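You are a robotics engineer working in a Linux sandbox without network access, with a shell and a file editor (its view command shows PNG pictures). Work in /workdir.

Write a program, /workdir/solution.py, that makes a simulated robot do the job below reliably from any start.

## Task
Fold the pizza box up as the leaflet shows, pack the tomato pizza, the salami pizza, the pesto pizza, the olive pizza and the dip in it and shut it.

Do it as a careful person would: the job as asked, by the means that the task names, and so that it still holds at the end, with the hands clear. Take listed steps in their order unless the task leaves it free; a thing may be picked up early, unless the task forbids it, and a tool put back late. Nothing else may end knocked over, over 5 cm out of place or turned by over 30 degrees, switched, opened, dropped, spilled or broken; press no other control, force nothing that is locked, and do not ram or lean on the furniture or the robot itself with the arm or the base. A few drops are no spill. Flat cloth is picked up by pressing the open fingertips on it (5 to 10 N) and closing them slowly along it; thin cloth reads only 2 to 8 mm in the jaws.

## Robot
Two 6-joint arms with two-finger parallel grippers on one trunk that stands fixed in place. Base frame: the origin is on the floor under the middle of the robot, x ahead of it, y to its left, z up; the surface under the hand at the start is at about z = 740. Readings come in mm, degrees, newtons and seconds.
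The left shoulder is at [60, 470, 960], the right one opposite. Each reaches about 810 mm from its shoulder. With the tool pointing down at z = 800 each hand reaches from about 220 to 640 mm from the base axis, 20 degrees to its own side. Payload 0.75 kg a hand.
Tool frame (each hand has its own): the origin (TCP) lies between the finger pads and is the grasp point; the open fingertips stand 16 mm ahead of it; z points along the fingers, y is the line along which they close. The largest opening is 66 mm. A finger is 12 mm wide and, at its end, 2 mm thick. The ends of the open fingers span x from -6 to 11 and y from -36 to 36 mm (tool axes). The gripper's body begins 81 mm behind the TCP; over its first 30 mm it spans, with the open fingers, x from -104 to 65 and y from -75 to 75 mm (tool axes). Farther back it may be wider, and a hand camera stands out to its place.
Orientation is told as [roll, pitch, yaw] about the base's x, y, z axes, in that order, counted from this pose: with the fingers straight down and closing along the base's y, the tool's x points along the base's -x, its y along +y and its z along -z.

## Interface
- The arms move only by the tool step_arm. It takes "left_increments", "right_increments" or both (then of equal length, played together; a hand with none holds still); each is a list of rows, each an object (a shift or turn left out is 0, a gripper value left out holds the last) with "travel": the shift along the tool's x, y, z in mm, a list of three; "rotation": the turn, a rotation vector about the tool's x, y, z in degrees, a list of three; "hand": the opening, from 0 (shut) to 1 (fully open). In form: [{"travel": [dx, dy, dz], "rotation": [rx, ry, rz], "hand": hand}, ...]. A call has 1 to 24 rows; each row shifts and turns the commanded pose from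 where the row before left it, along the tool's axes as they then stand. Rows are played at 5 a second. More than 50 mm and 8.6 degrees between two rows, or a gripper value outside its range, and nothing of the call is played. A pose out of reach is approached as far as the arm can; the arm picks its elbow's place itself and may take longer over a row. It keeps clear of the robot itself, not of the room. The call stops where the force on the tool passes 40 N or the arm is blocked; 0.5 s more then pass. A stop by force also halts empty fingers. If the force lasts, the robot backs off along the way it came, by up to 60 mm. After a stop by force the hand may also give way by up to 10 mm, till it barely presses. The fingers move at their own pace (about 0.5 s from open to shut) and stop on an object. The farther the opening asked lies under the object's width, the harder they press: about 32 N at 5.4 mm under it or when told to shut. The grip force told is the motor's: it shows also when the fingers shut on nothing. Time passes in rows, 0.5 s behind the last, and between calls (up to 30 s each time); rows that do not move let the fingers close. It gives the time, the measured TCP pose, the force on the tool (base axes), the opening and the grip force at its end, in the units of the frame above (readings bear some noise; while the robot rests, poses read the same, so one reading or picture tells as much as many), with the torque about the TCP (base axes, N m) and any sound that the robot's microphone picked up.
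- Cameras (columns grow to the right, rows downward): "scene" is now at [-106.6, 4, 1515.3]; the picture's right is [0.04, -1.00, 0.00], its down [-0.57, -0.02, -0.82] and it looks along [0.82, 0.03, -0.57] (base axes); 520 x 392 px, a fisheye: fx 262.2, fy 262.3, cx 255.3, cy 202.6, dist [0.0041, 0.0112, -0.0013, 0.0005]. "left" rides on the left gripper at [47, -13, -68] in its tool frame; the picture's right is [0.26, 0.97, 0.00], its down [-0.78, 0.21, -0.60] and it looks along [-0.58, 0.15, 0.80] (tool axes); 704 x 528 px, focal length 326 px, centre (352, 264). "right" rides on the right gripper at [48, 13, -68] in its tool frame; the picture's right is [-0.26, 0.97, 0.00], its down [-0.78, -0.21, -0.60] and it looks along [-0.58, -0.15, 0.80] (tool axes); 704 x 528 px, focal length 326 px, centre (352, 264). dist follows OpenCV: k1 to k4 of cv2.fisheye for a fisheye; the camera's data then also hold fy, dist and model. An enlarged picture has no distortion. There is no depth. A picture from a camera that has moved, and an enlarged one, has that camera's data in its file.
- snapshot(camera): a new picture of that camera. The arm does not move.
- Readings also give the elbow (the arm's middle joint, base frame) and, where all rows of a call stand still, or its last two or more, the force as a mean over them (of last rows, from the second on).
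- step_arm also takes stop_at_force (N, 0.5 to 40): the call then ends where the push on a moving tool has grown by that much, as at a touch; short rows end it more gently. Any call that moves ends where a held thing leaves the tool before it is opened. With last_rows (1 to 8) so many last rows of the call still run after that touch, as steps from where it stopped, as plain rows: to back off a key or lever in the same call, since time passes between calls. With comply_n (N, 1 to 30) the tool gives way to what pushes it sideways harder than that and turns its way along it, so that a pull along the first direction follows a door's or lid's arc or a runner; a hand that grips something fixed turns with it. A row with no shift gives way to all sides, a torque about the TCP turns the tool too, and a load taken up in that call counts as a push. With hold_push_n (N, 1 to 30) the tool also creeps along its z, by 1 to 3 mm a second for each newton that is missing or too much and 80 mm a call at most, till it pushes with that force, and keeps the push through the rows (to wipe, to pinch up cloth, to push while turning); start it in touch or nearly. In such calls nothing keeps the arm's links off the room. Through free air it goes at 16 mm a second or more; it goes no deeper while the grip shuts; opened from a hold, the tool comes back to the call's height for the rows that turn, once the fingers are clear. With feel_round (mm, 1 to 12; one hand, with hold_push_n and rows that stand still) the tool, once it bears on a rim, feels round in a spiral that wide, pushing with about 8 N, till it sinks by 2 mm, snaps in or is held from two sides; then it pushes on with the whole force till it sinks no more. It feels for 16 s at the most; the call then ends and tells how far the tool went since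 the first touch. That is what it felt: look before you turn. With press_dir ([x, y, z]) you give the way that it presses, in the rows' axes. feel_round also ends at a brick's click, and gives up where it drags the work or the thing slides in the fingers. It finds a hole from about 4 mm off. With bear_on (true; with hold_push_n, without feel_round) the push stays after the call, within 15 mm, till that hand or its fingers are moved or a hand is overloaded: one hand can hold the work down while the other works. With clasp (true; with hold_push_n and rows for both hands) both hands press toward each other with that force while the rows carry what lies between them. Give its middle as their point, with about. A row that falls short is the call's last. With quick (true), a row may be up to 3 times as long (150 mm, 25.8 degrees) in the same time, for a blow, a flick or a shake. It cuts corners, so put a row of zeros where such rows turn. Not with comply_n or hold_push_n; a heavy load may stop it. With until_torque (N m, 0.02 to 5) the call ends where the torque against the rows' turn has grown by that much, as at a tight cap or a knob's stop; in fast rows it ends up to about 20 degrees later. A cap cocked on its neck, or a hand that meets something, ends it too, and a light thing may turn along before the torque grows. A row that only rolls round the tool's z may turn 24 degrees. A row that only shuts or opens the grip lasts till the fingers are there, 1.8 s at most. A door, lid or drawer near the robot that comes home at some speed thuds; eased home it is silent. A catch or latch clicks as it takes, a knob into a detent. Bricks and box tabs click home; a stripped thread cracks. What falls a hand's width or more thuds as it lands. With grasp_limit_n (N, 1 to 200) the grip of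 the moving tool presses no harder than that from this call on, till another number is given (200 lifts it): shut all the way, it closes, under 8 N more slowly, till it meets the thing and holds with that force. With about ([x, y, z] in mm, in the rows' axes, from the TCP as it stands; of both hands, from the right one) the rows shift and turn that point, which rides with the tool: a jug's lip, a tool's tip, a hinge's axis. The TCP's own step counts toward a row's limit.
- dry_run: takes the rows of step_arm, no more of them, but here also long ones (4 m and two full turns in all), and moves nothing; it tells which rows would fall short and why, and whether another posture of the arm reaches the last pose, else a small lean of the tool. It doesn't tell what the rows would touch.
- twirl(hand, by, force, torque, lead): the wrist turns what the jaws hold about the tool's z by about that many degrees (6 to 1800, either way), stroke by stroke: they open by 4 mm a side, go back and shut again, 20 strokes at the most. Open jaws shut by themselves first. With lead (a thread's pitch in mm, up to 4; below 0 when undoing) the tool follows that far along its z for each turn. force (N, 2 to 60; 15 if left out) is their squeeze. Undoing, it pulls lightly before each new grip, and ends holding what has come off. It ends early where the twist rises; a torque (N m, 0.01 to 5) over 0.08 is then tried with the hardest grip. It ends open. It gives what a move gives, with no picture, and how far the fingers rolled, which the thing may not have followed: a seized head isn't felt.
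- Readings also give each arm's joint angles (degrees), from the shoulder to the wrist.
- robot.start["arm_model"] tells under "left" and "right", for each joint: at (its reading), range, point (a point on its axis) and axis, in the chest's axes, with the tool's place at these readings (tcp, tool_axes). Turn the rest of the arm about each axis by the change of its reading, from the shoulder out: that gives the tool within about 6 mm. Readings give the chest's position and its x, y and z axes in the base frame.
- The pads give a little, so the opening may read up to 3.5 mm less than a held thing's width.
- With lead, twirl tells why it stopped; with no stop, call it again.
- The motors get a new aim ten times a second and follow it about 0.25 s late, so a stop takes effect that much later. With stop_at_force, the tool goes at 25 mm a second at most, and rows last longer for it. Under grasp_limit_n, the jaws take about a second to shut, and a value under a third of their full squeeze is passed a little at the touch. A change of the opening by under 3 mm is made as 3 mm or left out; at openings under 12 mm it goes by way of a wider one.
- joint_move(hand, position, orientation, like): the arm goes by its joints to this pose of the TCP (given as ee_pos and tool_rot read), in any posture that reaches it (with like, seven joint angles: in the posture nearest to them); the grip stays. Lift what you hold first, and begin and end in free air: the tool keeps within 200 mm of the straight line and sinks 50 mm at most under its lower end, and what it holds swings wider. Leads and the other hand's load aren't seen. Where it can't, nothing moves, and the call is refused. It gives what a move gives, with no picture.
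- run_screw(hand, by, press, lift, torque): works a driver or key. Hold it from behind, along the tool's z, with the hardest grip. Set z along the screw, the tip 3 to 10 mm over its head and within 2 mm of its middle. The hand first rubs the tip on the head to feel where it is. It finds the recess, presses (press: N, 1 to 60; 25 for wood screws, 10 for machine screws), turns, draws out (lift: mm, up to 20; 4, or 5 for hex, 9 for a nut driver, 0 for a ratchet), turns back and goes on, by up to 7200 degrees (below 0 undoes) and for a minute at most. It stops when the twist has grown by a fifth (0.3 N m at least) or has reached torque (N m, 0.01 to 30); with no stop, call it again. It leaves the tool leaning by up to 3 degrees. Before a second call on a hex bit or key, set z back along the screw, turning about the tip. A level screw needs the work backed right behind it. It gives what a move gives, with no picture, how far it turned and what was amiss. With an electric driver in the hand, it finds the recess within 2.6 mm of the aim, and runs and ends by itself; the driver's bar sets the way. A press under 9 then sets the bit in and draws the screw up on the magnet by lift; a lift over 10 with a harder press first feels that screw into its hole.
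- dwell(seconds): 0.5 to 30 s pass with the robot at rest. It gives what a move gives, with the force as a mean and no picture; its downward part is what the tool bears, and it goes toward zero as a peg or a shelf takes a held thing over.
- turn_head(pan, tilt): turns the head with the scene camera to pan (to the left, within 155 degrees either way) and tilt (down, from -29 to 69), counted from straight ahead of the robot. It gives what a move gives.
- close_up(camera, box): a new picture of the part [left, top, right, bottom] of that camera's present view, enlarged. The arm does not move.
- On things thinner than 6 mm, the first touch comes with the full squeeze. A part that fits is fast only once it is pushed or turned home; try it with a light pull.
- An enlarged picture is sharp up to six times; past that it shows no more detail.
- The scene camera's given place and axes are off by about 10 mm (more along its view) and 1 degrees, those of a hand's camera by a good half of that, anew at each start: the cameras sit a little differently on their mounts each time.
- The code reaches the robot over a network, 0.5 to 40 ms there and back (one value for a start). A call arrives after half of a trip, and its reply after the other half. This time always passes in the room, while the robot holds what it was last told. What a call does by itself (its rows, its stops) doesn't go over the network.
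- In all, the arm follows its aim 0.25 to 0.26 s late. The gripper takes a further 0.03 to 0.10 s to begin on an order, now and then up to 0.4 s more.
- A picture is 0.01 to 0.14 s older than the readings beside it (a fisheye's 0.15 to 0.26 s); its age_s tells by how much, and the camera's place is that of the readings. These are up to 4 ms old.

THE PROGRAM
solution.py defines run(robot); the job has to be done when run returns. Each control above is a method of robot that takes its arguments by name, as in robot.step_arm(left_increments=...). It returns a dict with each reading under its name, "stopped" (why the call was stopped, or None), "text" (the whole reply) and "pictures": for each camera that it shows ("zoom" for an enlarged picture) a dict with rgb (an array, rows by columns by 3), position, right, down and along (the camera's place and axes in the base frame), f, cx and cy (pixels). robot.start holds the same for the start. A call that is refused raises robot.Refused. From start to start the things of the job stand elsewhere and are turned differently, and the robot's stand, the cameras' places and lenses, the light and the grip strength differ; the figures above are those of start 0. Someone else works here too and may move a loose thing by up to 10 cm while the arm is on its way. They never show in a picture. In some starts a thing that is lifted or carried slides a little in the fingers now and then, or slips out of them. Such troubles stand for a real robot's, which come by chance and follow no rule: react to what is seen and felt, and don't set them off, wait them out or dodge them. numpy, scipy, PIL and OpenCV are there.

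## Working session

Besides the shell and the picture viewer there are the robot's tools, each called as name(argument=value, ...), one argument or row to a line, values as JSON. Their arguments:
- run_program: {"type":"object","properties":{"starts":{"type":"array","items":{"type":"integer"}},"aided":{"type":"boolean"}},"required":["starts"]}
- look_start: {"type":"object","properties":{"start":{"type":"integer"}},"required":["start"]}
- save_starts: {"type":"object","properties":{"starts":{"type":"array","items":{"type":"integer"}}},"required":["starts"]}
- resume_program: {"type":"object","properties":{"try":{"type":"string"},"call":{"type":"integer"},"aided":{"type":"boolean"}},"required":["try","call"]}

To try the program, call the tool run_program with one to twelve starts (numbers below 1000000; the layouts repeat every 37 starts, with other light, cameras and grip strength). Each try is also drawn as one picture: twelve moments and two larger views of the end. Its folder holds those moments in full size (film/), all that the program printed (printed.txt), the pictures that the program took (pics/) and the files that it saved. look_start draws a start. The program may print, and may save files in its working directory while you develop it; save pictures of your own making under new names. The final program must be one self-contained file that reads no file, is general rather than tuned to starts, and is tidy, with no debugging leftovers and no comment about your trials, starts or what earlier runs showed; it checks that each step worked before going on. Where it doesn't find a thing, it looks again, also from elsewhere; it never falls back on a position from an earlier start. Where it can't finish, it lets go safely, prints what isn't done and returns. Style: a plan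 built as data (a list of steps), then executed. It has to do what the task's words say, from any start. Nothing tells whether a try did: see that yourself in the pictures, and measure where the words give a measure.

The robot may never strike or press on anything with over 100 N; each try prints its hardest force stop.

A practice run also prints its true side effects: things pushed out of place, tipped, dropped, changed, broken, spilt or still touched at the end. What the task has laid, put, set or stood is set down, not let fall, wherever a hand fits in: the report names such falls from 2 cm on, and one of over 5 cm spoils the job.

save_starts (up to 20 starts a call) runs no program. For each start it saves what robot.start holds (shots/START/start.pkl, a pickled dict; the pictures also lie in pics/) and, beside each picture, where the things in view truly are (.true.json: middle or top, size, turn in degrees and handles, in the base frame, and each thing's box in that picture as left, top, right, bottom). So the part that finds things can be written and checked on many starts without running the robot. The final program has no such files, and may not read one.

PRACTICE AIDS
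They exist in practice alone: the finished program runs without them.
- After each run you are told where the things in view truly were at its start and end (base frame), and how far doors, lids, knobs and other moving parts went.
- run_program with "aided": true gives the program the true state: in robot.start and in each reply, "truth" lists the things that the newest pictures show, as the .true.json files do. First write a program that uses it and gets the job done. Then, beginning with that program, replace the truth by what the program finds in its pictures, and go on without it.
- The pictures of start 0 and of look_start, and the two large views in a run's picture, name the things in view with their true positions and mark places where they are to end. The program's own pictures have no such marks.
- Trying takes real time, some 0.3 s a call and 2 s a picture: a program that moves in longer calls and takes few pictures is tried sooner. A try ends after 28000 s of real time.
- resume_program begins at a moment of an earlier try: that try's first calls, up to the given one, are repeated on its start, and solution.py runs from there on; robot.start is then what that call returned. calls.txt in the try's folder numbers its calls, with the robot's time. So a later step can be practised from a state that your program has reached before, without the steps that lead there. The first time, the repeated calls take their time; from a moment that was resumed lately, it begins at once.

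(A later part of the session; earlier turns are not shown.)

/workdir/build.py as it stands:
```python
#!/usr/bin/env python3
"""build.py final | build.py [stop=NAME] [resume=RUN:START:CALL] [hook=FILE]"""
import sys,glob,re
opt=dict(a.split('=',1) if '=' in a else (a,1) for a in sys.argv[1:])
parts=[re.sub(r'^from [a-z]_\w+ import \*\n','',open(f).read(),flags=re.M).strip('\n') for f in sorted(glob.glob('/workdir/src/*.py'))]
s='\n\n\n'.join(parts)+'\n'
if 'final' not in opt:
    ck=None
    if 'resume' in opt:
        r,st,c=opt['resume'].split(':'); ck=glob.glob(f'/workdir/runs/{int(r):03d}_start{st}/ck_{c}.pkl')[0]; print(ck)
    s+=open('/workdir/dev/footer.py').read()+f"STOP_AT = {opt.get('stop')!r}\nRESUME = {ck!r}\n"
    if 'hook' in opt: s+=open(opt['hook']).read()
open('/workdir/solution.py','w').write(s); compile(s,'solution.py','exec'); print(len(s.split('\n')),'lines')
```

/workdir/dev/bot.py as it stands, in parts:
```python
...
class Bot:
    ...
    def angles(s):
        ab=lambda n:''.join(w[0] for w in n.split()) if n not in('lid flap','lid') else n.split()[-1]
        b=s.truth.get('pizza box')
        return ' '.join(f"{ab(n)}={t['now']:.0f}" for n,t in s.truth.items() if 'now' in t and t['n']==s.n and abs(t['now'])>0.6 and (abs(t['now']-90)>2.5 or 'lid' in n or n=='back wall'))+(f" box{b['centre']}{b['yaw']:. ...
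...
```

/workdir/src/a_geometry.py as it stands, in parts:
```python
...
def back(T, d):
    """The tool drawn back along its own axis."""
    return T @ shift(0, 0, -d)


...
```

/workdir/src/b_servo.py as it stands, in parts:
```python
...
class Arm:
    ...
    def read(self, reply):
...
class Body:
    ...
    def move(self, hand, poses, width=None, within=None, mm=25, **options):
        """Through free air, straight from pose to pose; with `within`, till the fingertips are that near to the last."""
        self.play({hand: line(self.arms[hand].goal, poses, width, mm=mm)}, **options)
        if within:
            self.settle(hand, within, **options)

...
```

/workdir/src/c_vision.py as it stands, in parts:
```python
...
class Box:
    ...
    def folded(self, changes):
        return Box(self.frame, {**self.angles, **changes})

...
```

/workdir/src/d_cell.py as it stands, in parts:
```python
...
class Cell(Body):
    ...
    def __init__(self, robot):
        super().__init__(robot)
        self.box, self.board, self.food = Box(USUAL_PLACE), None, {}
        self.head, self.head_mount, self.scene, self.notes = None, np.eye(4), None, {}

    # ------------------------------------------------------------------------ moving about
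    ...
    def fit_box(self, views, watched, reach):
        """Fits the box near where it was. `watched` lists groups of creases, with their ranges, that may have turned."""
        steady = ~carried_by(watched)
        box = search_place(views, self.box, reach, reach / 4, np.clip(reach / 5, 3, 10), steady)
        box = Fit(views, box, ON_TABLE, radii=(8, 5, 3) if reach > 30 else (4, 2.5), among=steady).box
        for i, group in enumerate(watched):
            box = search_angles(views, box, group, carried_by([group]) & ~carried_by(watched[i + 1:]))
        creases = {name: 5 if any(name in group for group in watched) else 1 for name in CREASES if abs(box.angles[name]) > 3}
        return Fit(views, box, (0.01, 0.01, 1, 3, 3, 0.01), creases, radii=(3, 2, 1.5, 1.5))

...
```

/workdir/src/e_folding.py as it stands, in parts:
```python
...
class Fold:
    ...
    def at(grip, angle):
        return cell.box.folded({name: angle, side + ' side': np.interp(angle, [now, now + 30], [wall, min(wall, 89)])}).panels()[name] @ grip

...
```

```bash
cd /workdir; cat src/e_folding.py
```

```text
from d_cell import *


# ---------------------------------------------------------------------------- holding and moving the box

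def touch_poses(cell, hand, spots, leans, frames):
    """A map from a place of the box to a pose in which the shut fingers rest on flat card, at the first spot that has room."""
    def pose_at(spot, R, frame):
        return tool_at(R, apply(frame, [*spot, 3]), low_tip(R))

    def merit(at):
        return min(cell.clearance(hand, up(at(cell.box.frame), 12), 0), cell.ease(hand, list(map(at, frames)), 0), 7)

    flat = [spot for spot in spots if cell.box.distance(apply(cell.box.frame, [[*spot, 1.5]]))[0] < 0]
    return max((partial(pose_at, spot, leaning(hand, lean, yaw)) for spot in flat for yaw in (0, 90, -90) for lean in leans), key=merit)


def landing(cell, hand, T, push):
    """Rows that bring the fingertips down on T and press."""
    return line(cell.arms[hand].goal, [up(T, 14)]) + [Row(up(T, 7)), Row(up(T, 2))] + [Row(T, None, -push * EZ)] * 2


def pin(cell, hand, spot, lean):
    """The shut fingers hold the box down."""
    at = touch_poses(cell, hand, [spot], (lean, lean - 12, lean + 10), [cell.box.frame])
    cell.travel(hand, up(at(cell.box.frame), 90), 0)
    cell.confirm()
    cell.play({hand: landing(cell, hand, at(cell.box.frame), 18)})


def unpin(cell, hand):
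    T = cell.arms[hand].tool()
    cell.move(hand, [up(T, 8), up(T, 80)])


def drag(cell, goal):
    """Both hands press on the card with their fingertips, far apart, and slide it. The one that goes farther presses harder."""
    at = {}
    for hand, along in (('right', (-172, -118, -60, -20)), ('left', (210, 170))):
        at[hand] = touch_poses(cell, hand, [(u, v) for v in along for u in (0, 35, 65)], (15, 3), [cell.box.frame, goal])
        cell.travel(hand, up(at[hand](cell.box.frame), 70), 0)
    cell.confirm()
    start = cell.box.frame
    ways = {hand: at[hand](goal)[:3, 3] - at[hand](start)[:3, 3] for hand in at}
    longest = max(map(norm, ways.values())) + 1
    loads = {hand: 10 + 6 * norm(way) / longest for hand, way in ways.items()}
    cell.play({hand: landing(cell, hand, at[hand](start), loads[hand]) for hand in at})
    landed = {hand: shift(*cell.arms[hand].error()) for hand in at}
    pushes = {hand: loads[hand] * (0.45 * way / max(norm(way), 6) - EZ) for hand, way in ways.items()}
    shares = span(0, 1, 12 / longest)[1:]
    for _ in range(2):
        cell.play({hand: [Row(landed[hand] @ at[hand](between(start, goal, t)), None, pushes[hand]) for t in shares] for hand in at})
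        lags = {hand: np.clip(-cell.arms[hand].error(), -5, 5) * [1, 1, 0] for hand in at}
        if max(map(norm, lags.values())) < 2.5:
            break
        pushes, shares = {hand: pushes[hand] + lags[hand] for hand in at}, [1, 1]
    cell.box = Box(goal, cell.box.angles)
    cell.move_both({hand: [up(cell.arms[hand].tool(), dz) for dz in (6, 70)] for hand in at})


WALL_GRIP = tool_at(leaning('right', 0), [0, -88.4, 30])


def hold_wall(cell):
    """The right hand takes hold of the finished front wall."""
    cell.travel('right', up(cell.box.frame @ WALL_GRIP, 60), 34)
    cell.confirm()
    T = cell.box.frame @ WALL_GRIP
    cell.move('right', [T], within=1.5)
    cell.play({'right': [Row(T, 0)]}, squeeze=18)
    if not 5 < cell.arms['right'].width < 14:
        raise Trouble('the front wall is not in the fingers')
    cell.play({'right': [Row(T, 0, -3 * EZ)]}, squeeze=18)


def release_wall(cell):
    T = cell.arms['right'].tool()
    cell.play({'right': [Row(T, 30, ZERO)] * 2 + line(T, [up(T, 60)])}, squeeze=200)


def slide_by_wall(cell, goal):
    hold_wall(cell)
    start = cell.box.frame
    shares = np.linspace(0, 1, steps_between(start, goal, 10, 2) + 1)[1:]
    cell.play({'right': [Row(between(start, goal, t) @ WALL_GRIP, 0, -EZ) for t in shares]}, squeeze=18, carrying=True)
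    cell.box = Box(goal, cell.box.angles)
    release_wall(cell)


# Where the box should lie for a step: the x, y and yaw liked best, how far from that y will do, and the poses needed there.
Place = namedtuple('Place', 'x y yaw leeway needs')


def room(cell, needs, frame):
    """How much the card and the hands have to spare once the box is slid to this frame."""
    move = frame @ inv(cell.box.frame)
    card = apply(move, cell.box.edges())
    spare = cell.free_space(card[card[:, 0] > 400]).min(initial=99) - 1
    return spare if spare < -8 else min(spare, *(cell.ease(hand, [move @ T for T in poses], width) for hand, poses, width in needs))


def roomy_frame(cell, place, needs):
    """The frame nearest to the place that leaves room enough, or else the most."""
    offsets = product(range(-72, 41, 4), (0, -20, 20), (0, 3, -3, 6, -6, 9, 12, 15))
    best, goal = -np.inf, None
    for dx, dy, turn in sorted(offsets, key=lambda d: norm(np.multiply(d, [1, 0.7, 2]))):
        frame = on_table(place.x + dx, place.y + dy, place.yaw + turn)
        spare = room(cell, needs, frame)
        if spare > best + 0.5:
            best, goal = spare, frame
        if best > 8:
            break
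    return goal


def put_in_place(cell, place):
    """Slides the box until the hands have room for the step."""
    for _ in range(3):
        needs, here = place.needs(cell), cell.box.frame
        near = abs(here[1, 3] - place.y) < place.leeway and -12 < yaw_of(here) - place.yaw < 18
        spare = room(cell, needs, here)
        if near and spare >= 0:
            return
        goal = roomy_frame(cell, place, needs)
        if near and spare > room(cell, needs, goal) - 3:
            return
        (slide_by_wall if locked(cell) else drag)(cell, goal)
        cell.withdraw(*SIDE)
        cell.look(hands=SIDE)


# ---------------------------------------------------------------------------- folding card that lies on the table

def rest_after(top):
    """The angle that a crease keeps after it has been folded this far."""
    return 0.65 * (top - 12)


def overbend(cell, name, first, goal, most=178):
    """How far to fold a crease: `first`, and on a later go as much farther as the last one fell short."""
    top = cell.notes[name] + (goal - cell.box.angles[name]) / 0.65 if name in cell.notes else first
    return float(np.clip(top, first, most))


# A crease as one hand works it: the creases that add up to its angle, its place (u, v) and outward direction on the box,
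# the panel's length, the opening that pries it, which way the tool's y points, and the length of a narrow strip at its root.
Hinge = namedtuple('Hinge', 'creases hand u v heading length bite sense strip')
FAR_SIDE = Hinge(('far side',), 'right', 86.5, -30, 0, 50, 59, -1, 0)
NEAR_SIDE = Hinge(('near side',), 'right', -86.5, -70, 180, 50, 59, 1, 0)
INNER_WALL = Hinge(('wall top', 'inner wall'), 'right', 0, -141.8, -90, 54.6, 62, -1, 6.6)
FRONT_WALL = Hinge(('front wall',), 'right', 0, -91.7, -90, 0, 0, -1, 0)
FLAP = Hinge(('flap',), 'left', 0, 314.8, 90, 41.5, 54.5, 1, 0)


def angle_of(hinge, cell):
    return sum(cell.box.angles[name] for name in hinge.creases)


class Fold:
    """One hand astride a crease. One fingertip pins the card behind it, the other lifts the panel as the hand rolls over.

    Its frame lies on the table under the crease, with x pointing out along the flat panel.
    """

    def __init__(self, cell, hinge):
        self.cell, self.hinge, self.hand, self.arm = cell, hinge, hinge.hand, cell.arms[hinge.hand]
        self.angle, self.sunk = angle_of(hinge, cell), 0.0

    def frame(self):
        return self.cell.box.frame @ pose(rz(self.hinge.heading), [self.hinge.u, self.hinge.v, 0])

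    def axes(self, roll):
        return ry(-roll) @ axes(-EZ, self.hinge.sense * EX)

    def by_lifter(self, roll, width, x, z):
        """The pose with the lifting fingertip x beyond the flat panel's edge and z over the table."""
        R = self.axes(roll)
        return self.frame() @ tool_at(R, [self.hinge.length + x, 0, z], low_tip(R, self.hinge.sense * width / 2))

    def by_pin(self, behind, roll, width, z=3.5):
        """The pose with the pinning fingertip this far behind the crease."""
        R = self.axes(roll)
        z += 1.5 * max(sind(roll), 0) + self.sunk
        return self.frame() @ tool_at(R, [-behind, 0, z], low_tip(R, -self.hinge.sense * width / 2))

    def push(self, inward, down):
        return self.frame()[:3, :3] @ [-inward, 0, -down]

    def play(self, rows, squeeze=None):
        self.cell.play({self.hand: rows}, squeeze)

    def outer_face(self, behind, angle, share=1.0):
        """A point of the panel's outer face, seen from the pinning fingertip."""
        strip = self.hinge.strip
        return [behind, -1.5] + strip * ray(angle / 2) + (share * self.hinge.length - strip) * ray(angle) + 1.5 * ray(angle - 90)

    def opening(self, behind, angle, roll):
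        """The opening that holds the panel at this angle."""
        edge, normal = self.outer_face(behind, angle), ray(angle - 90)
        width = edge @ ray(roll) - 0.087 * (edge @ ray(roll + 90))
        if angle > roll + 60:
            width = max(width, edge @ normal / (ray(roll) @ normal))
        return min(width, OPEN)

    def feel_card(self, behind, roll):
        """The card's height is where the pinning fingertip has come to rest."""
        tip = TIP - [0, self.hinge.sense * self.arm.width / 2, 0]
        dz = apply(self.arm.tool(), tip)[2] - apply(self.by_pin(behind, roll, self.arm.width), tip)[2]
        self.sunk += dz
        self.arm.aimed = self.arm.joints(up(self.arm.goal, dz))

    def bear_down(self, behind, roll):
        self.feel_card(behind, roll)
        self.play([Row(self.by_pin(behind, roll, self.arm.width), None, self.push(1, 23))])
        self.feel_card(behind, roll)

    def come_down(self, behind, roll, width):
        self.cell.travel(self.hand, self.by_pin(behind, roll, width, 70), width)
        self.cell.confirm(self.hand)
        self.cell.move(self.hand, [self.by_pin(behind, roll, width, 9)], within=1.5)
        self.play([Row(self.by_pin(behind, roll, width, 4)), Row(self.by_pin(behind, roll, width), None, self.push(0, 8))])

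    def hold(self, seconds):
        """The longer a crease is held, the less it springs back."""
        self.play([Row(self.arm.goal)])
        self.cell.wait(seconds)

    def let_go(self, behind, roll, width):
        path = [(roll, w) for w in span(width, OPEN, 8)[1:]] + [(r, OPEN) for r in span(roll, 20, 7)[1:]]
        self.play([Row(self.by_pin(behind, r, w), w, self.push(0, 4)) for r, w in path], squeeze=200)
        self.cell.move(self.hand, [up(self.arm.tool(), 6), back(self.arm.tool(), 70)])

    def roll_edge(self, behind, rolls, per_call, least):
        """With the panel's cut edge pressed against the lifting finger, the hand rolls about the pinning fingertip."""
        for i in range(0, len(rolls), per_call):
            part = rolls[i:i + per_call]
            self.play([Row(self.by_pin(behind, r, self.arm.width), self.arm.width - 7, self.push(2, 23)) for r in part], squeeze=11)
            self.feel_card(behind, part[-1])
            if self.arm.width < least or (self.arm.squeeze < 2 and i > per_call):
                break
        else:
            self.hold(3)
        self.let_go(behind, part[-1], self.arm.width)

    def pry(self):
        """Gets a panel off the table: a fingertip is set on the table beside its edge and bites on it."""
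        shut, wide = self.hinge.bite, min(self.hinge.bite + 7, OPEN)
        tilt, bite = -atand(5, wide), -atand(3, shut)
        self.cell.travel(self.hand, self.by_lifter(tilt, wide, 4, 45), wide)
        self.cell.confirm(self.hand)
        self.cell.move(self.hand, [self.by_lifter(tilt, wide, 4, 6)], mm=12, within=1.5)
        rows = [Row(self.by_lifter(tilt, wide, x, z), None, self.push(0, f)) for x, z, f in ((4, 2, 0), (4, 0.5, 1), (1.5, 0.5, 2), (-1.5, 0.5, 2))]
        rows += [Row(self.by_lifter(tilt, w, -1.5, 0.5), w, self.push(1, 3)) for w in span(wide, shut, 3)[1:]]
        self.play(rows + [Row(self.by_lifter(bite, shut, -1.5, 0.5), None, self.push(1, f)) for f in (4, 8)], squeeze=11)
        T = inv(self.frame()) @ self.arm.tool()
        behind = -apply(T, low_tip(T, -self.hinge.sense * self.arm.width / 2))[0]
        self.bear_down(behind, bite)
        self.roll_edge(behind, [bite, -1, *range(2, 40, 3)], 2, self.hinge.length - 6)

    def lift_edge(self):
        """Takes a panel that already stands off the table farther up by its edge."""
        width = self.opening(8, self.angle, 0)
        self.come_down(8, 0, min(width + 8, OPEN))
        self.bear_down(8, 0)
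        self.play([Row(self.by_pin(8, 0, w), w, self.push(1, 23)) for w in span(self.arm.width, width + 1, 4)[1:]], squeeze=11)
        self.feel_card(8, 0)
        self.roll_edge(8, list(span(0, 48, 4)), 3, 0.6 * self.hinge.length)

    def stroke(self, behind, roll_at, top, seconds):
        """The lifting finger pushes the panel's face over to `top`, while the hand rolls as `roll_at` tells."""
        path = [(roll_at(a), self.opening(behind, a, roll_at(a))) for a in span(self.angle - 3, top, 6)]
        roll, width = path[0]
        self.come_down(behind, roll, min(width + 8, OPEN))
        self.feel_card(behind, roll)
        path = [(roll, w) for w in span(min(width + 8, OPEN), width, 8)[1:]] + path
        jaws = [None] + [w for _, w in path]
        rows = [(r, w, jaw) for (r, w), jaw in zip(path + path[-1:], jaws)]
        for i in range(0, len(rows), 4):
            self.play([Row(self.by_pin(behind, r, w), jaw, self.push(0, 18)) for r, w, jaw in rows[i:i + 4]], squeeze=200)
            self.feel_card(behind, rows[i:i + 4][-1][0])
        self.hold(seconds)
        self.let_go(behind, *path[-1])

    def sweep(self):
        """A stroke that keeps the fingertip at the panel's edge, for a panel that still leans far out."""
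        height = max(self.outer_face(9, self.angle - 3)[1], 0)

        def roll_at(angle):
            edge = self.outer_face(9, angle)
            return min(atand(edge[1], edge[0]) - np.degrees(np.arcsin(min(height / norm(edge), 0.9))), 50)

        self.stroke(9, roll_at, self.angle + 76, 4)

    def pressing_point(self):
        return min(36, 60 - self.outer_face(0, max(self.angle, 55))[0])

    def press(self, top):
        """A stroke that lays the standing panel far over the floor."""
        behind = self.pressing_point()

        def roll_at(angle):
            point = self.outer_face(behind, angle, 0.68)
            return min(atand(point[1], point[0]), 0.9 * (angle - self.angle + 3), 49)

        self.stroke(behind, roll_at, top, 7)


def lift_panel(hinge, cell):
    """One go at raising a panel from the table, in the way that suits its angle."""
    fold = Fold(cell, hinge)
    (fold.pry if fold.angle < 8 else fold.lift_edge if fold.angle < 32 else fold.sweep)()


def lifting_needs(hinge, cell):
    fold = Fold(cell, hinge)
    lowest = fold.by_lifter(-4.5, OPEN, 3, 0.5) if fold.angle < 8 else fold.by_pin(8, 0, OPEN)
    return [(hinge.hand, [lowest, fold.by_pin(9, 20, OPEN)], OPEN), (hinge.hand, [fold.by_pin(9, 48, 45)], 45)]


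def square_side(hinge, cell):
    name = hinge.creases[0]
    top = overbend(cell, name, 154, 90)
    Fold(cell, hinge).press(top)
    cell.notes[name] = top


def squaring_needs(hinge, cell):
    fold = Fold(cell, hinge)
    behind = fold.pressing_point()
    return [(hinge.hand, [fold.by_pin(behind, 0, OPEN), fold.by_pin(behind, 20, OPEN)], OPEN), (hinge.hand, [fold.by_pin(behind, 49, 20)], 20)]


# ---------------------------------------------------------------------------- folding card that stands free

def bend(cell, hand, at, name, top, squeeze):
    """Takes a panel by its faces, turns it to `top` and goes back with it. at(angle) is the tool's pose for an angle."""
    now, rest = cell.box.angles[name], max(rest_after(top), cell.box.angles[name])
    cell.travel(hand, back(at(now), 50), 24)
    cell.confirm()
    cell.move(hand, [at(now)], within=1.5)
    for rows in ([Row(at(now), 0)], [Row(at(a)) for a in span(now, top, 7)[1:]]):
        cell.play({hand: rows}, squeeze)
        if not 1 < cell.arms[hand].width < 9:
            raise Trouble(f'the {name} is not in the fingers')
    cell.wait(6)
    cell.play({hand: [Row(at(a)) for a in span(top, rest, 7)[1:]] + [Row(at(rest), 18)] * 3}, squeeze=200)
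    cell.move(hand, [back(at(rest), 50)])
    cell.box = cell.box.folded({name: rest})


def easiest(cell, hand, options, angles):
    """Of several maps from an angle to the tool's pose, the one that leaves the most to spare."""
    return max(options, key=lambda at: min(cell.ease(hand, [back(at(angles[0]), 50), *map(at, angles)], 24), 12))


def ear_poses(cell, side, end):
    """The hand for an ear, and its poses as it holds the ear from above."""
    hand, name = 'right' if end == 'front' else 'left', f'{side} {end} ear'
    su, sv = 1 if side == 'far' else -1, -1 if end == 'front' else 1
    now, wall = cell.box.angles[name], cell.box.angles[side + ' side']

    def at(grip, angle):
        return cell.box.folded({name: angle, side + ' side': np.interp(angle, [now, now + 30], [wall, min(wall, 89)])}).panels()[name] @ grip

    grips = [tool_at(axes(-su * EX, face * EZ), [su * 122.5, sv * 130.3, 1.5]) for face in (1, -1)]
    return hand, easiest(cell, hand, [partial(at, grip) for grip in grips], span(now, 155, 30))


def ear_needs(side, end, cell):
    hand, at = ear_poses(cell, side, end)
    return [(hand, [at(a) for a in span(cell.box.angles[f'{side} {end} ear'], 155, 45)], 10)]


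def fold_ear(side, end, cell):
    name = f'{side} {end} ear'
    hand, at = ear_poses(cell, side, end)
    top = overbend(cell, name, 152, 90.5, 165)
    pin(cell, OTHER[hand], *(((0, 60), 25) if end == 'front' else ((0, -30), 20)))
    bend(cell, hand, at, name, top, 20)
    cell.notes[name] = top
    unpin(cell, OTHER[hand])


# ---------------------------------------------------------------------------- the double front wall

def inner_wall_point(front, top, inner, r):
    """The inner wall's outer face, r from its crease, in the frame of the front wall's crease."""
    total = front + top + inner
    return [0, 1.5] + 50.1 * ray(front) + 6.6 * ray(front + top) + r * ray(total) + 1.5 * ray(total - 90)


def front_needs(cell):
    fold = Fold(cell, FRONT_WALL)
    return [('right', [fold.by_lifter(-48, OPEN, 118, 15), fold.by_lifter(-48, OPEN, 30, 70), fold.by_lifter(0, OPEN, 8, 36)], OPEN)]


def raise_front_wall(cell):
    """A fingertip goes under the lifted inner wall and carries it up, and the front wall with it."""
    fold, inner = Fold(cell, FRONT_WALL), angle_of(INNER_WALL, cell) + 3
    at = partial(fold.by_lifter, -48, OPEN)
    pin(cell, 'left', (0, 50), 22)
    cell.travel('right', at(118, 70), OPEN)
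    cell.move('right', [at(118, 15), at(112, 5)], mm=12, within=1.5)
    cell.move('right', [at(86, 4)], mm=8)
    points = [inner_wall_point(a, 0, inner, 22 + 6 * max(1 - a / 30, 0)) for a in span(0, 92, 6)]
    for i in range(0, len(points), 4):
        fold.play([Row(at(*p), None, fold.push(2, 0)) for p in points[i:i + 4]])
    cell.wait(3)
    cell.move('right', [at(30, 70), at(100, 40), at(125, 70)])
    cell.box = cell.box.folded({'front wall': 48})
    unpin(cell, 'left')


# Rolling the inner wall over the ears: the angles of the three creases, how far from its crease one fingertip bears on the
# inner wall, how far outside the front wall's crease the other fingertip is, and the push.
ROLL = [(70, 5, 22, 36, 72, 0), (90, 5, 22, 36, 25, 0), (90, 18, 32, 36, 12, 0), (91, 38, 48, 36, 8, 0), (85, 15, 22, 36, 16, 0),
        (85, 15, 22, 10, 18, 0), (90, 38, 38, 10, 14, 6), (90, 65, 38, 10, 14, 12), (90, 92, 38, 10, 14, 14), (90, 95, 38, 10, 14, 18),
        (90, 92, 50, 18, 8, 8), (90, 92, 58, 24, 3, 6), (90, 88, 76, 29, 2, 5), (90, 90, 92, 32, 1.5, 5)]


def roll_inner_wall(cell):
    """Rolls the inner wall over and down into the box, and clamps both walls so that the tabs find their slots."""
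    fold = Fold(cell, FRONT_WALL)

    def row(front, top, inner, r, outside, push):
        point = inner_wall_point(front, top, inner, r)
        tilt = float(np.clip(atand(point[1] - 36, max(outside - point[0], 1)), -2, 47))
        width = max((outside - point[0]) / cosd(tilt), 0)
        return Row(fold.by_lifter(-tilt, width, *(point + width * ray(-tilt))), width, fold.push(*-push * ray(front + top + inner + 90)))

    front, top, inner = (cell.box.angles[name] for name in ('front wall', 'wall top', 'inner wall'))
    keys = np.array([(front - 14, 5, 22, 36, 112, 0)] + ROLL, float)
    keys[:, 1:3] = np.maximum(keys[:, 1:3], [top, inner])
    keys[1, 0] = max(keys[1, 0], front)
    first = row(*keys[0])
    cell.travel('right', back(first.pose, 40), first.width)
    cell.move('right', [first.pose])
    for a, b in zip(keys, keys[1:]):
        n = int(max(abs(b - a)[:3].sum() / 7, abs(b - a)[3] / 5)) + 1
        fold.play([row(*key) for key in np.linspace(a, b, n + 1)[1:]], squeeze=15)
    clamp = lambda z: fold.by_lifter(0, 9.6, 1.5, z)
    fold.play([Row(clamp(22), 0, fold.push(0, 5))] * 3, squeeze=20)
    fold.play([Row(clamp(22), 0, ZERO)] * 2, squeeze=8)
    for z in (18, 14, 10):
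        fold.play([Row(clamp(z), 0, fold.push(0, 8))] * 2, squeeze=8)
    fold.play([Row(fold.by_lifter(0, 24, 8, 22), 24, ZERO)] * 3, squeeze=200)
    cell.move('right', [fold.by_lifter(0, 24, 8, 80)])


WALL_PRESS = tool_at(leaning('right', 0, 90), [0, -86, 53])


def press_tabs(cell):
    """Presses on the wall's top until both tabs have clicked home."""
    for u in (0, -48, 48):
        if cell.clicks < 2:
            T = cell.box.frame @ shift(u, 0, 0) @ WALL_PRESS
            cell.move('right', [up(T, 22), up(T, 9)], 0, within=1.5)
            for push in (5, 10, 14, 17):
                cell.play({'right': [Row(T, 0, -push * EZ)] * 2})
            cell.move('right', [up(T, 30)])


def rolled_in(cell):
    return cell.box.angles['front wall'] > 84 and angle_of(INNER_WALL, cell) > 168


def locked(cell):
    return cell.clicks >= 2 and rolled_in(cell)


def lock_front_wall(cell):
    pin(cell, 'left', (0, 50), 22)
    if rolled_in(cell):
        cell.travel('right', up(cell.box.frame @ WALL_PRESS, 30), 0)
    else:
        cell.clicks = 0
        roll_inner_wall(cell)
    press_tabs(cell)
    cell.box = cell.box.folded({'front wall': 90, 'wall top': 90, 'inner wall': 90})
    unpin(cell, 'left')
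```

```bash
cd /workdir; cat src/f_lid.py src/z_plan.py; cat lg.sh last.sh mock.py t19.py
```

```text
from e_folding import *


# ---------------------------------------------------------------------------- the lid

def lid_point(wall, slope, s, d=-1.5):
    """(v, z) of the point s along the lid and d inside it, with the back wall and the lid at these angles to the table."""
    return [91.5, 1.5] + 50 * ray(wall) + s * ray(slope) + d * ray(slope + 90)


def flap_point(wall, slope, flap, r, d=-1.5):
    return lid_point(wall, slope, 173.3, 0) + r * ray(slope + flap) + d * ray(slope + flap + 90)


def in_profile(cell, point, lean, y=0.0):
    """The pose in the box's middle plane that leans toward the lid's end and has the fingertip at y on this (v, z)."""
    return cell.box.frame @ tool_at(rx(-lean) @ DOWN, [0, *point], TIP + [0, y, 0])


def under_flap(cell, wall, load=1.0, d=-1.5, r=26):
    """The left hand with a fingertip under the flap; under load the lid and the flap give a little."""
    point = flap_point(wall, wall + 10 * load, cell.box.angles['flap'] + 10 * load, r, d)
    return in_profile(cell, point, np.interp(wall, [20, 90], [50, 12]), 20)


def lid_needs(cell):
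    return [('left', [under_flap(cell, wall) for wall in (0, 20, 45, 70, 90)], 40)]


def raise_lid(cell):
    """A fingertip goes under the lifted flap and carries it up, and the lid and the back wall with it."""
    at, now = partial(under_flap, cell), cell.box.angles['back wall']
    hold_wall(cell)
    cell.travel('left', up(at(now, 0, -6, 60), 40), 40)
    cell.move('left', [up(at(now, 0, -6, 52), -8)], within=1.5)
    cell.move('left', [at(now, 0, -6)], mm=8)
    for part in np.array_split(span(now, 90, 4), 3):
        cell.play({'left': [Row(at(wall, min((wall - now) / 12, 1))) for wall in part]})
    cell.wait(4)
    cell.play({'left': [Row(at(wall, (wall - 30) / 60)) for wall in span(90, 30, 5)]})
    cell.move('left', [at(30, 0) @ shift(0, 15, -45)])
    cell.box = cell.box.folded({'back wall': 45})
    release_wall(cell)


def wing_poses(cell, side):
    """The left hand's poses as it holds a wing by its faces from the lid's free end."""
    name, su = side + ' wing', 1 if side == 'far' else -1

    def at(grip, angle):
        return cell.box.folded({name: angle}).panels()[name] @ grip

    grips = [tool_at(axes([-su * sind(skew), -cosd(skew), 0], face * EZ), [su * 106, 284, 1.5]) for skew in (25, 15, 5) for face in (-1, 1)]
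    return easiest(cell, 'left', [partial(at, grip) for grip in grips], span(cell.box.angles[name], 118, 30))


def wing_pinch(cell, side, skew, face, angle):
    """The pose that has one finger on the outside of the lid and one on the outside of the wing."""
    su, half = 1 if side == 'far' else -1, (180 - angle) / 2
    inward = np.array([-su * cosd(half), 0, sind(half)])
    R = axes(sind(skew) * inward - cosd(skew) * EY, face * np.array([su * sind(half), 0, cosd(half)]))
    point = [su * 82.1, 276, 1.5] + inward * (29 * cosd(half) - 1.5 * sind(half))
    return cell.box.panels()['lid'] @ tool_at(R, point, TIP + 5 * np.sign(R[:, 0] @ inward) * EX)


def pinch_poses(cell, side):
    options = [partial(wing_pinch, cell, side, skew, face) for skew in (28, 22, 16) for face in (-1, 1)]
    return easiest(cell, 'left', options, span(cell.box.angles[side + ' wing'], 170, 30))


def wing_needs(side, cell):
    now = cell.box.angles[side + ' wing']
    at, top = (wing_poses(cell, side), 118) if now < 55 else (pinch_poses(cell, side), 170)
    return [('left', [back(at(now), 50), *map(at, span(now, top, 45))], 30)]


def fold_wing(side, cell):
    """A flat wing is turned up by its faces. One that stands is pinched against the lid."""
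    name = side + ' wing'
    hold_wall(cell)
    now = cell.box.angles[name]
    if now < 55:
        bend(cell, 'left', wing_poses(cell, side), name, 118, 28)
    else:
        at, top = pinch_poses(cell, side), overbend(cell, name, 166, 94, 184)
        width = lambda angle: 58 * sind((180 - angle) / 2) + 3 * cosd((180 - angle) / 2)
        cell.travel('left', back(at(now), 50), width(now) + 12)
        cell.confirm()
        cell.move('left', [at(now)], within=1.5)
        cell.play({'left': [Row(at(now), width(now) + 5)] + [Row(at(a), width(a)) for a in span(now, top, 6)]}, squeeze=200)
        cell.wait(6)
        cell.play({'left': [Row(at(a), width(a)) for a in span(top, 90, 7)[1:]] + [Row(at(90), width(90) + 12)] * 2})
        cell.move('left', [back(at(90), 50)])
        cell.box, cell.notes[name] = cell.box.folded({name: 90}), top
    release_wall(cell)


def flap_poses(cell):
    def at(grip, angle):
        return cell.box.folded({'flap': angle}).panels()['flap'] @ grip

    grips = [tool_at(axes(-EY, face * EZ), [0, 334, 1.5]) for face in (-1, 1)]
    return easiest(cell, 'left', [partial(at, grip) for grip in grips], span(cell.box.angles['flap'], 84, 30))


def flap_needs(cell):
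    return [('left', list(map(flap_poses(cell), span(cell.box.angles['flap'], 84, 30))), 24)]


def fold_flap(cell):
    hold_wall(cell)
    bend(cell, 'left', flap_poses(cell), 'flap', 84, 28)
    release_wall(cell)
from f_lid import *


# ---------------------------------------------------------------------------- the plan

# A step is tried until `done`, at most `tries` times. Before each go the box is put in `place`; after it,
# the creases in `watch` are measured, group by group, within the ranges given.
Step = namedtuple('Step', 'name done act place watch tries', defaults=(None, (), 4))


def reached(least, *creases):
    return lambda cell: sum(cell.box.angles[name] for name in creases) >= least


def central(needs):
    return Place(358, -35, 2, 30, needs)


def side_steps():
    sides = {'far': FAR_SIDE, 'near': NEAR_SIDE}
    for side, hinge in sides.items():
        yield Step(f'raise the {side} side', reached(56, side + ' side'), partial(lift_panel, hinge),
                   central(partial(lifting_needs, hinge)), [{side + ' side': (0, 95)}], 9)
    for side, hinge in sides.items():
        watch = [{side + ' side': (45, 110)}] + [{f'{side} {end} ear': (-60, 10)} for end in ('front', 'back')]
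        yield Step(f'square the {side} side', reached(87, side + ' side'), partial(square_side, hinge),
                   central(partial(squaring_needs, hinge)), watch, 5)
    for end, side in product(('front', 'back'), sides):
        name = f'{side} {end} ear'
        yield Step(f'fold in the {name}', reached(86.5, name), partial(fold_ear, side, end),
                   central(partial(ear_needs, side, end)), [{side + ' side': (75, 105)}, {name: (-60, 115)}])


def front_steps():
    walls = [{'front wall': (0, 100)}, {'wall top': (0, 100), 'inner wall': (0, 115)}]
    yield Step('lift the inner wall', reached(14, *INNER_WALL.creases), partial(lift_panel, INNER_WALL),
               central(partial(lifting_needs, INNER_WALL)), [{'inner wall': (0, 70)}], 6)
    yield Step('raise the front wall', reached(38, 'front wall'), raise_front_wall,
               central(front_needs), [{'front wall': (0, 80), 'inner wall': (0, 60)}])
    yield Step('roll the inner wall in and lock its tabs', locked, lock_front_wall, central(front_needs), walls, 5)


def lid_steps():
    lid = {'back wall': (0, 100), 'lid': (-20, 40)}
    yield Step('lift the flap', reached(18, 'flap'), partial(lift_panel, FLAP),
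               Place(358, -128, 2, 12, partial(lifting_needs, FLAP)), [{'flap': (0, 70)}], 6)
    yield Step('raise the back wall and the lid', reached(35, 'back wall'), raise_lid, Place(358, -110, 2, 60, lid_needs), [lid, {'flap': (0, 70)}])
    for side in ('far', 'near'):
        yield Step(f'fold in the {side} wing', reached(91, side + ' wing'), partial(fold_wing, side),
                   Place(358, -90, 2, 60, partial(wing_needs, side)), [{'back wall': (25, 80)}, {side + ' wing': (-10, 115)}], 6)
    yield Step('fold the flap', reached(38, 'flap'), fold_flap, Place(358, -90, 2, 60, flap_needs), [{'back wall': (25, 80)}, {'flap': (0, 90)}])


PLAN = [Step('find the blank and learn the robot\'s errors', lambda cell: cell.board is not None, Cell.calibrate, tries=3),
        *side_steps(), *front_steps(), *lid_steps()]


def attempt(cell, step):
    """One go at a step, and a look at what came of it."""
    try:
        if step.place:
            put_in_place(cell, step.place)
        step.act(cell)
        cell.withdraw(*SIDE)
    except Trouble as trouble:
        print(f'{step.name}: {trouble}')
        cell.recover()
    if cell.board:
        cell.look(step.watch, SIDE)


def carry_out(cell, step):
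    for _ in range(step.tries):
        if not step.done(cell):
            attempt(cell, step)
    return step.done(cell)


def run(robot):
    cell, to_do = Cell(robot), list(PLAN)
    try:
        while to_do and carry_out(cell, to_do[0]):
            to_do.pop(0)
    except Trouble as trouble:
        print(f'{to_do[0].name}: {trouble}')
    print('Not done: ' + '; '.join(step.name for step in to_do) if to_do else 'The box is folded, packed and shut.')
#!/bin/bash
# lg.sh RUN START [pattern] : the log without travel lines
f=$(ls -d /workdir/runs/$(printf %03d $1)_start$2*/ | head -1)log.txt
if [ -z "$3" ]; then grep -v "^[0-9]* \(travel\|withdraw\|settle\|turn_head\)" $f | cut -c1-${W:-140}; else grep "$3" $f | cut -c1-${W:-140}; fi
#!/bin/bash
# last.sh N cols h : montage of last N pictures of the newest run
d=$(ls -d /workdir/runs/* | sort | tail -1)
python3 /workdir/mont.py ${2:-3} ${3:-400} $(ls $d/pics/*.png | tail -n ${1:-6})
import sys,pickle,glob,json,time; sys.path.insert(0,'/workdir/src')
from z_plan import *
np.set_printoptions(precision=1,suppress=True,linewidth=220)
def load(path):
    first,_,d,state,arms,box=pickle.load(open(path,'rb')); c=object.__new__(Cell); c.__dict__.update(state); c.arms={}
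    for h in arms: c.arms[h]=object.__new__(Arm); c.arms[h].__dict__.update(arms[h])
    c.box=Box(box['frame'],box['angles']); return c
def layout(s):
    T={}
    for c in ('scene','left','right'):
        for t in json.load(open(f'/workdir/shots/{s}/pics/000_{c}.true.json'))['things']: T[t['name']]=t
    names=[n for n in ('tomato pizza','salami pizza','pesto pizza','olive pizza','dip') if n in T]
    f=np.array([T[n]['centre'][:2] for n in names]); p=np.polyfit(f[:,1],f[:,0],1)
    return (p[1]-32,p[0],f[:,1].min()-37,f[:,1].max()+42),T
from PIL import Image
from vt import draw
from mont import mont
def picture(path):
    j=json.load(open(path[:-4]+'.json')); j['rgb']=np.array(Image.open(path).convert('RGB')); return j
def view_of(c,path):
    p=picture(path); kind=path[:-4].split('_')[-1]
    return View(p,stated_camera(p)@c.head_mount) if kind=='zoom' else View(p,c.arms[kind].tool()@c.arms[kind].mount)
def at_call(run,start,n):
    """the cell at checkpoint n and the three views of the look before it"""
    d=glob.glob(f'/workdir/runs/{run:03d}_start{start}')[0]; c=load(f'{d}/ck_{n}.pkl')
    calls=[l.split() for l in open(d+'/calls.txt')]; k=-1; files=sorted(glob.glob(d+'/pics/*.png'),key=lambda f:int(f.split('/')[-1].split('_')[0]))
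    shots=[int(x[0]) for x in calls if x[0].isdigit() and x[-1] in('snapshot','close_up')]
    own=[f for f in files if not f.split('/')[-1].startswith('000')]
    i=max(j for j,m in enumerate(shots) if m<=n)
    if len(own)!=len(shots): i+=len(own)-len(shots)
    return c,[view_of(c,f) for f in own[i-2:i+1]]
def show(V,box,h=520):
    for i,v in enumerate(V): cv2.imwrite(f'/tmp/v{i}.png',draw(v,box))
    import os; os.system(f'python3 /workdir/mont.py {len(V)} {h} '+' '.join(f'/tmp/v{i}.png' for i in range(len(V))))
from mock import *
import re
AB={''.join(w[0] for w in n.split()) if ' ' in n else n:n for n in CREASES}
AB['fw']='front wall'
def cases(run,st):
    L=open(f'runs/{run:03d}_start{st}/log.txt').read().split('\n'); prev=None
    for l in L:
        if 'RESULT' in l and '(' in l:
            n=int(l.split()[0]); n0=int(l.split()[3])
            if glob.glob(f'runs/{run:03d}_start{st}/ck_{n}.pkl'):
                step=PLAN[pickle.load(open(f'runs/{run:03d}_start{st}/ck_{n0}.pkl','rb'))[0]]
                names=[k for g in step.watch for k in g]
                yield n,n0,step,dict(zip(names,map(float,re.findall(r'\((-?\d+)\)',l))))
if __name__=='__main__':
  for a in sys.argv[1:]:
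    run,st=map(int,a.split(':'))
    for n,n0,step,true in cases(run,st):
        c,V=at_call(run,st,n); before=load(f'runs/{run:03d}_start{st}/ck_{n0}.pkl').box.angles
        c.box=c.box.folded({k:before[k] for k in true}); t=time.time(); f=c.fit_box(V,step.watch,15)
        print(st,n,step.name[:22],' '.join(f'{k[:14]}={f.box.angles[k]:.1f}({v:.0f})' for k,v in true.items()),f'm{f.matched.sum()}/{f.missing.sum():.0f} t{time.time()-t:.1f}')
```

```bash
cd /workdir; python3 - <<'E'
import re
def sub(f,a,b):
    s=open(f).read(); assert s.count(a)==1,(f,a,s.count(a)); open(f,'w').write(s.replace(a,b))
sub('src/e_folding.py',"""    cell.move(hand, [back(at(rest), 50)])
    cell.box = cell.box.folded({name: rest})
""","""    cell.move(hand, [back(at(rest), 50)])
    cell.box, cell.felt = cell.box.folded({name: rest}), name
""")
sub('src/d_cell.py',"self.head, self.head_mount, self.scene, self.notes = None, np.eye(4), None, {}","self.head, self.head_mount, self.scene, self.notes = None, np.eye(4), None, {}\n        self.felt = None  # the crease whose angle the fingers have just felt")
sub('src/d_cell.py',"""        for i, group in enumerate(watched):
""","""        for i, group in enumerate(watched):
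            group = {name: box.angles[name] + np.array([-20, 20]) if name == self.felt else limits for name, limits in group.items()}
""")
sub('src/z_plan.py',"""    try:
        if step.place:""","""    cell.felt = None
    try:
        if step.place:""")
E
./lg.sh 82 2 RESULT; ./lg.sh 82 10 RESULT; ls runs/082_start2/ck* runs/082_start10/ck*
```

```text
68 ==== RESULT 0 find the blank and learn ok t109
104 ==== RESULT 68 raise the far side fs=14(14)  t167
128 ==== RESULT 104 raise the far side fs=33(34)  t206
147 ==== RESULT 128 raise the far side fs=49(50)  t237
166 ==== RESULT 147 raise the far side fs=72(73) ok t265
206 ==== RESULT 166 raise the near side ns=22(22)  t326
230 ==== RESULT 206 raise the near side ns=41(41)  t361
250 ==== RESULT 230 raise the near side ns=61(65) ok t395
282 ==== RESULT 250 square the far side fs=89(89) ffe=-20(-20) fbe=-20(-20) ok t460
304 ==== RESULT 282 square the near side ns=87(87) nfe=-12(-11) nbe=-11(-11) ok t499
327 ==== RESULT 304 fold in the far front ea fs=88(88) ffe=90(90) ok t554
347 ==== RESULT 327 fold in the near front e ns=87(87) nfe=91(90) ok t611
370 ==== RESULT 347 fold in the far back ear fs=88(88) fbe=-0(89)  t662
386 ==== RESULT 370 fold in the far back ear fs=88(88) fbe=-0(89)  t687
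405 ==== RESULT 386 fold in the far back ear fs=88(88) fbe=-0(89)  t716
424 ==== RESULT 405 fold in the far back ear fs=88(88) fbe=-0(88)  t746
68 ==== RESULT 0 find the blank and learn ok t109
106 ==== RESULT 68 raise the far side fs=15(14)  t177
130 ==== RESULT 106 raise the far side fs=32(34)  t216
152 ==== RESULT 130 raise the far side fs=46(48)  t243
172 ==== RESULT 152 raise the far side fs=71(71) ok t271
209 ==== RESULT 172 raise the near side ns=22(22)  t330
232 ==== RESULT 209 raise the near side ns=37(41)  t363
255 ==== RESULT 232 raise the near side ns=58(62) ok t399
290 ==== RESULT 255 square the far side fs=88(88) ffe=-16(-16) fbe=-16(-16) ok t460
311 ==== RESULT 290 square the near side ns=84(88) nfe=-16(-16) nbe=-15(-16)  t497
330 ==== RESULT 311 square the near side ns=95(94) nfe=-39(-38) nbe=-38(-38) ok t534
352 ==== RESULT 330 fold in the far front ea fs=87(87) ffe=90(89) ok t590
390 ==== RESULT 352 fold in the near front e ns=89(89) nfe=90(90) ok t670
413 ==== RESULT 390 fold in the far back ear fs=87(87) fbe=7(90)  t721
432 ==== RESULT 413 fold in the far back ear fs=87(87) fbe=6(90)  t751
451 ==== RESULT 432 fold in the far back ear fs=87(87) fbe=5(90)  t782
470 ==== RESULT 451 fold in the far back ear fs=87(87) fbe=5(90)  t814
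runs/082_start10/ck_0.pkl
runs/082_start10/ck_106.pkl
runs/082_start10/ck_130.pkl
runs/082_start10/ck_152.pkl
runs/082_start10/ck_172.pkl
runs/082_start10/ck_209.pkl
runs/082_start10/ck_232.pkl
runs/082_start10/ck_255.pkl
runs/082_start10/ck_290.pkl
runs/082_start10/ck_311.pkl
runs/082_start10/ck_330.pkl
runs/082_start10/ck_352.pkl
runs/082_start10/ck_390.pkl
runs/082_start10/ck_413.pkl
runs/082_start10/ck_432.pkl
runs/082_start10/ck_451.pkl
runs/082_start10/ck_68.pkl
runs/082_start2/ck_0.pkl
runs/082_start2/ck_104.pkl
runs/082_start2/ck_128.pkl
runs/082_start2/ck_147.pkl
runs/082_start2/ck_166.pkl
runs/082_start2/ck_206.pkl
runs/082_start2/ck_230.pkl
runs/082_start2/ck_250.pkl
runs/082_start2/ck_282.pkl
runs/082_start2/ck_304.pkl
runs/082_start2/ck_327.pkl
runs/082_start2/ck_347.pkl
runs/082_start2/ck_370.pkl
runs/082_start2/ck_386.pkl
runs/082_start2/ck_405.pkl
runs/082_start2/ck_68.pkl
```

```bash
cd /workdir; ./build.py "stop=lift the flap" resume=82:2:347
```

```text
/workdir/runs/082_start2/ck_347.pkl
1780 lines
```

resume_program(
  try="082_start2",
  call=347,
  aided=true,
)

```text
start 2: the program ran to its end; ended at 1348 s after 536 calls; force stops 0; side effects: none; picture: runs/083_start2/film.png
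truly, at the start (base frame, mm): pizza box middle [271.0, 4.0, 741.0], turned 1.0 degrees; tomato pizza middle [528.0, 186.0, 759.0], turned -87.0 degrees; pizza box inside top [271.0, 5.0, 743.0], turned 1.0 degrees; salami pizza middle [528.0, 88.0, 759.0], turned -92.0 degrees; pesto pizza middle [527.0, -10.0, 759.0], turned -88.0 degrees; olive pizza middle [527.0, -108.0, 759.0], turned -93.0 degrees; dip middle [527.0, -199.0, 763.0], turned -90.0 degrees; pizza box wall top middle [273.0, -141.0, 741.0], turned to -0.0 degrees (shut 90.0, open 0.0); pizza box front wall middle [273.0, -113.0, 741.0], turned to -0.0 degrees (shut 90.0, open 0.0); pizza box right front ear middle [384.0, -112.0, 741.0], turned to -0.0 degrees (shut 90.0, open 0.0); pizza box inner wall middle [274.0, -169.0, 741.0], turned to 0.0 degrees (shut 90.0, open 0.0); pizza box right side middle [382.0, 6.0, 741.0], turned to 0.0 degrees (shut 90.0, open 0.0); pizza box back wall middle [268.0, 120.0, 741.0], turned to -0.0 degrees (shut 90.0, open 0.0); pizza box right back ear middle [380.0, 122.0, 741.0], turned to 0.0 degrees (shut 90.0, open 0.0); pizza box right lid wing middle [368.0, 237.0, 741.0], turned to 0.0 degrees (shut 90.0, open 0.0); pizza box lid middle [266.0, 232.0, 741.0], turned to 0.0 degrees (shut 90.0, open 0.0)
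truly, at the end (base frame, mm): pizza box middle [307.0, 24.0, 741.0], turned 23.0 degrees; tomato pizza middle [529.0, 186.0, 759.0], turned -87.0 degrees; pizza box inside top [306.0, 25.0, 743.0], turned 23.0 degrees; salami pizza middle [528.0, 88.0, 759.0], turned -92.0 degrees; pesto pizza middle [528.0, -10.0, 759.0], turned -88.0 degrees; olive pizza middle [527.0, -108.0, 759.0], turned -93.0 degrees; dip middle [527.0, -199.0, 763.0], turned -90.0 degrees; battery barrel middle [298.0, -397.0, 783.0], turned -90.0 degrees; microphone handle middle [418.0, -407.0, 792.0], turned -90.0 degrees; slim battery middle [298.0, -449.0, 769.0], turned 180.0 degrees; cell holder middle [298.0, -437.0, 753.0], turned -90.0 degrees; pizza box wall top middle [358.0, -96.0, 778.0], turned to 22.2 degrees (shut 90.0, open 0.0); pizza box inner wall middle [351.0, -80.0, 797.0], turned to 77.1 degrees (shut 90.0, open 0.0); pizza box left front ear middle [288.0, -83.0, 768.0], turned to 83.4 degrees (shut 90.0, open 0.0); pizza box right lid wing middle [310.0, 277.0, 746.0], turned to 0.3 degrees (shut 90.0, open 0.0); six-sided ring middle [448.0, -492.0, 744.0], turned -90.0 degrees
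truly, parts that move: pizza box wall top turns from 90 (shut) to 0 (open) degrees: -0 at the start, -0.1 to 49.3 on the way, 22.2 at the end; pizza box front wall turns from 90 (shut) to 0 (open) degrees: -0 at the start, -0.1 to 90.6 on the way, 41.9 at the end; pizza box right front ear turns from 90 (shut) to 0 (open) degrees: -0 at the start, -42.7 to 152.4 on the way, 88.1 at the end; pizza box inner wall turns from 90 (shut) to 0 (open) degrees: 0 at the start, 0 to 132.9 on the way, 77.1 at the end; pizza box right side turns from 90 (shut) to 0 (open) degrees: 0 at the start, 0 to 150.2 on the way, 89.1 at the end; pizza box back wall turns from 90 (shut) to 0 (open) degrees: -0 at the start, -0.1 to 20.3 on the way, 3.4 at the end; pizza box right back ear turns from 90 (shut) to 0 (open) degrees: 0 at the start, -42.7 to 150.9 on the way, 87.9 at the end; pizza box right lid wing turns from 90 (shut) to 0 (open) degrees: 0 at the start, 0 to 0.6 on the way, 0.3 at the end
roll the inner wall in and lock its tabs: stopped in row 6 (right hand): the arm was blocked; the commanded pose is now the measured one
calls 883 first not done: roll the inner wall in and lock its tabs
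```

```bash
cd /workdir; ./lg.sh 83 2 "RESULT\|ATTEMPT\|END"; cat runs/083_start2/printed.txt
```

```text
347 ==== ATTEMPT fold in the far back ear fs=88 ffe=90 fbe=-20 ns=87 nfe=90 nbe=-11 box355,-35,742,2,0
370 ==== RESULT 347 fold in the far back ear fs=89(89) fbe=89(88) ok t57
370 ==== ATTEMPT fold in the near back ear fs=89 ffe=90 fbe=88 ns=87 nfe=90 nbe=-11 box354,-35,742,2,0
403 ==== RESULT 370 fold in the near back ea ns=87(87) nbe=89(88) ok t136
403 ==== ATTEMPT lift the inner wall fs=89 ffe=89 fbe=88 ns=87 nfe=90 nbe=88 box370,-54,742,7,0
426 ==== RESULT 403 lift the inner wall iw=21(20) ok t174
426 ==== ATTEMPT raise the front wall iw=20 fs=89 ffe=89 fbe=88 ns=87 nfe=90 nbe=88 box370,-49,742,7,0
447 ==== RESULT 426 raise the front wall fw=49(48) iw=23(22) ok t217
447 ==== ATTEMPT roll the inner wall in and lock its tabs fw=48 wt=1 iw=22 fs=89 ffe=90 fbe=88 ns=87 nfe=90 nbe=88 box371,-49,742,7,0
503 ==== RESULT 447 roll the inner wall in a fw=44(41) wt=2(21) iw=92(75)  t315
503 ==== ATTEMPT roll the inner wall in and lock its tabs fw=41 wt=21 iw=75 fs=90 ffe=90 fbe=88 ns=87 nfe=90 nbe=88 box370,-49,742,7,0
544 ==== RESULT 503 roll the inner wall in a fw=46(52) wt=59(17) iw=40(77)  t410
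544 ==== ATTEMPT roll the inner wall in and lock its tabs fw=52 wt=17 iw=77 bw=3 fs=89 ffe=88 fbe=88 ns=87 nfe=87 nbe=88 box360,-50,741,25,0
656 ==== RESULT 544 roll the inner wall in a fw=39(46) wt=61(22) iw=45(77)  t568
656 ==== ATTEMPT roll the inner wall in and lock its tabs fw=46 wt=22 iw=77 bw=3 lid=-2 fs=89 ffe=88 fbe=88 ns=87 nfe=86 nbe=88 box321,23,74
768 ==== RESULT 656 roll the inner wall in a fw=38(43) wt=59(22) iw=45(77)  t729
768 ==== ATTEMPT roll the inner wall in and lock its tabs fw=43 wt=22 iw=77 bw=3 lid=-2 fs=89 ffe=88 fbe=88 ns=87 nfe=84 nbe=88 box306,23,74
883 ==== RESULT 768 roll the inner wall in a fw=43(42) wt=2(22) iw=96(77)  t879
883 END fw=42 wt=22 iw=77 bw=3 lid=-1 fs=89 ffe=88 fbe=88 ns=87 nfe=83 nbe=88 box307,24,741,23,0
roll the inner wall in and lock its tabs: stopped in row 6 (right hand): the arm was blocked; the commanded pose is now the measured one
calls 883 first not done: roll the inner wall in and lock its tabs
```

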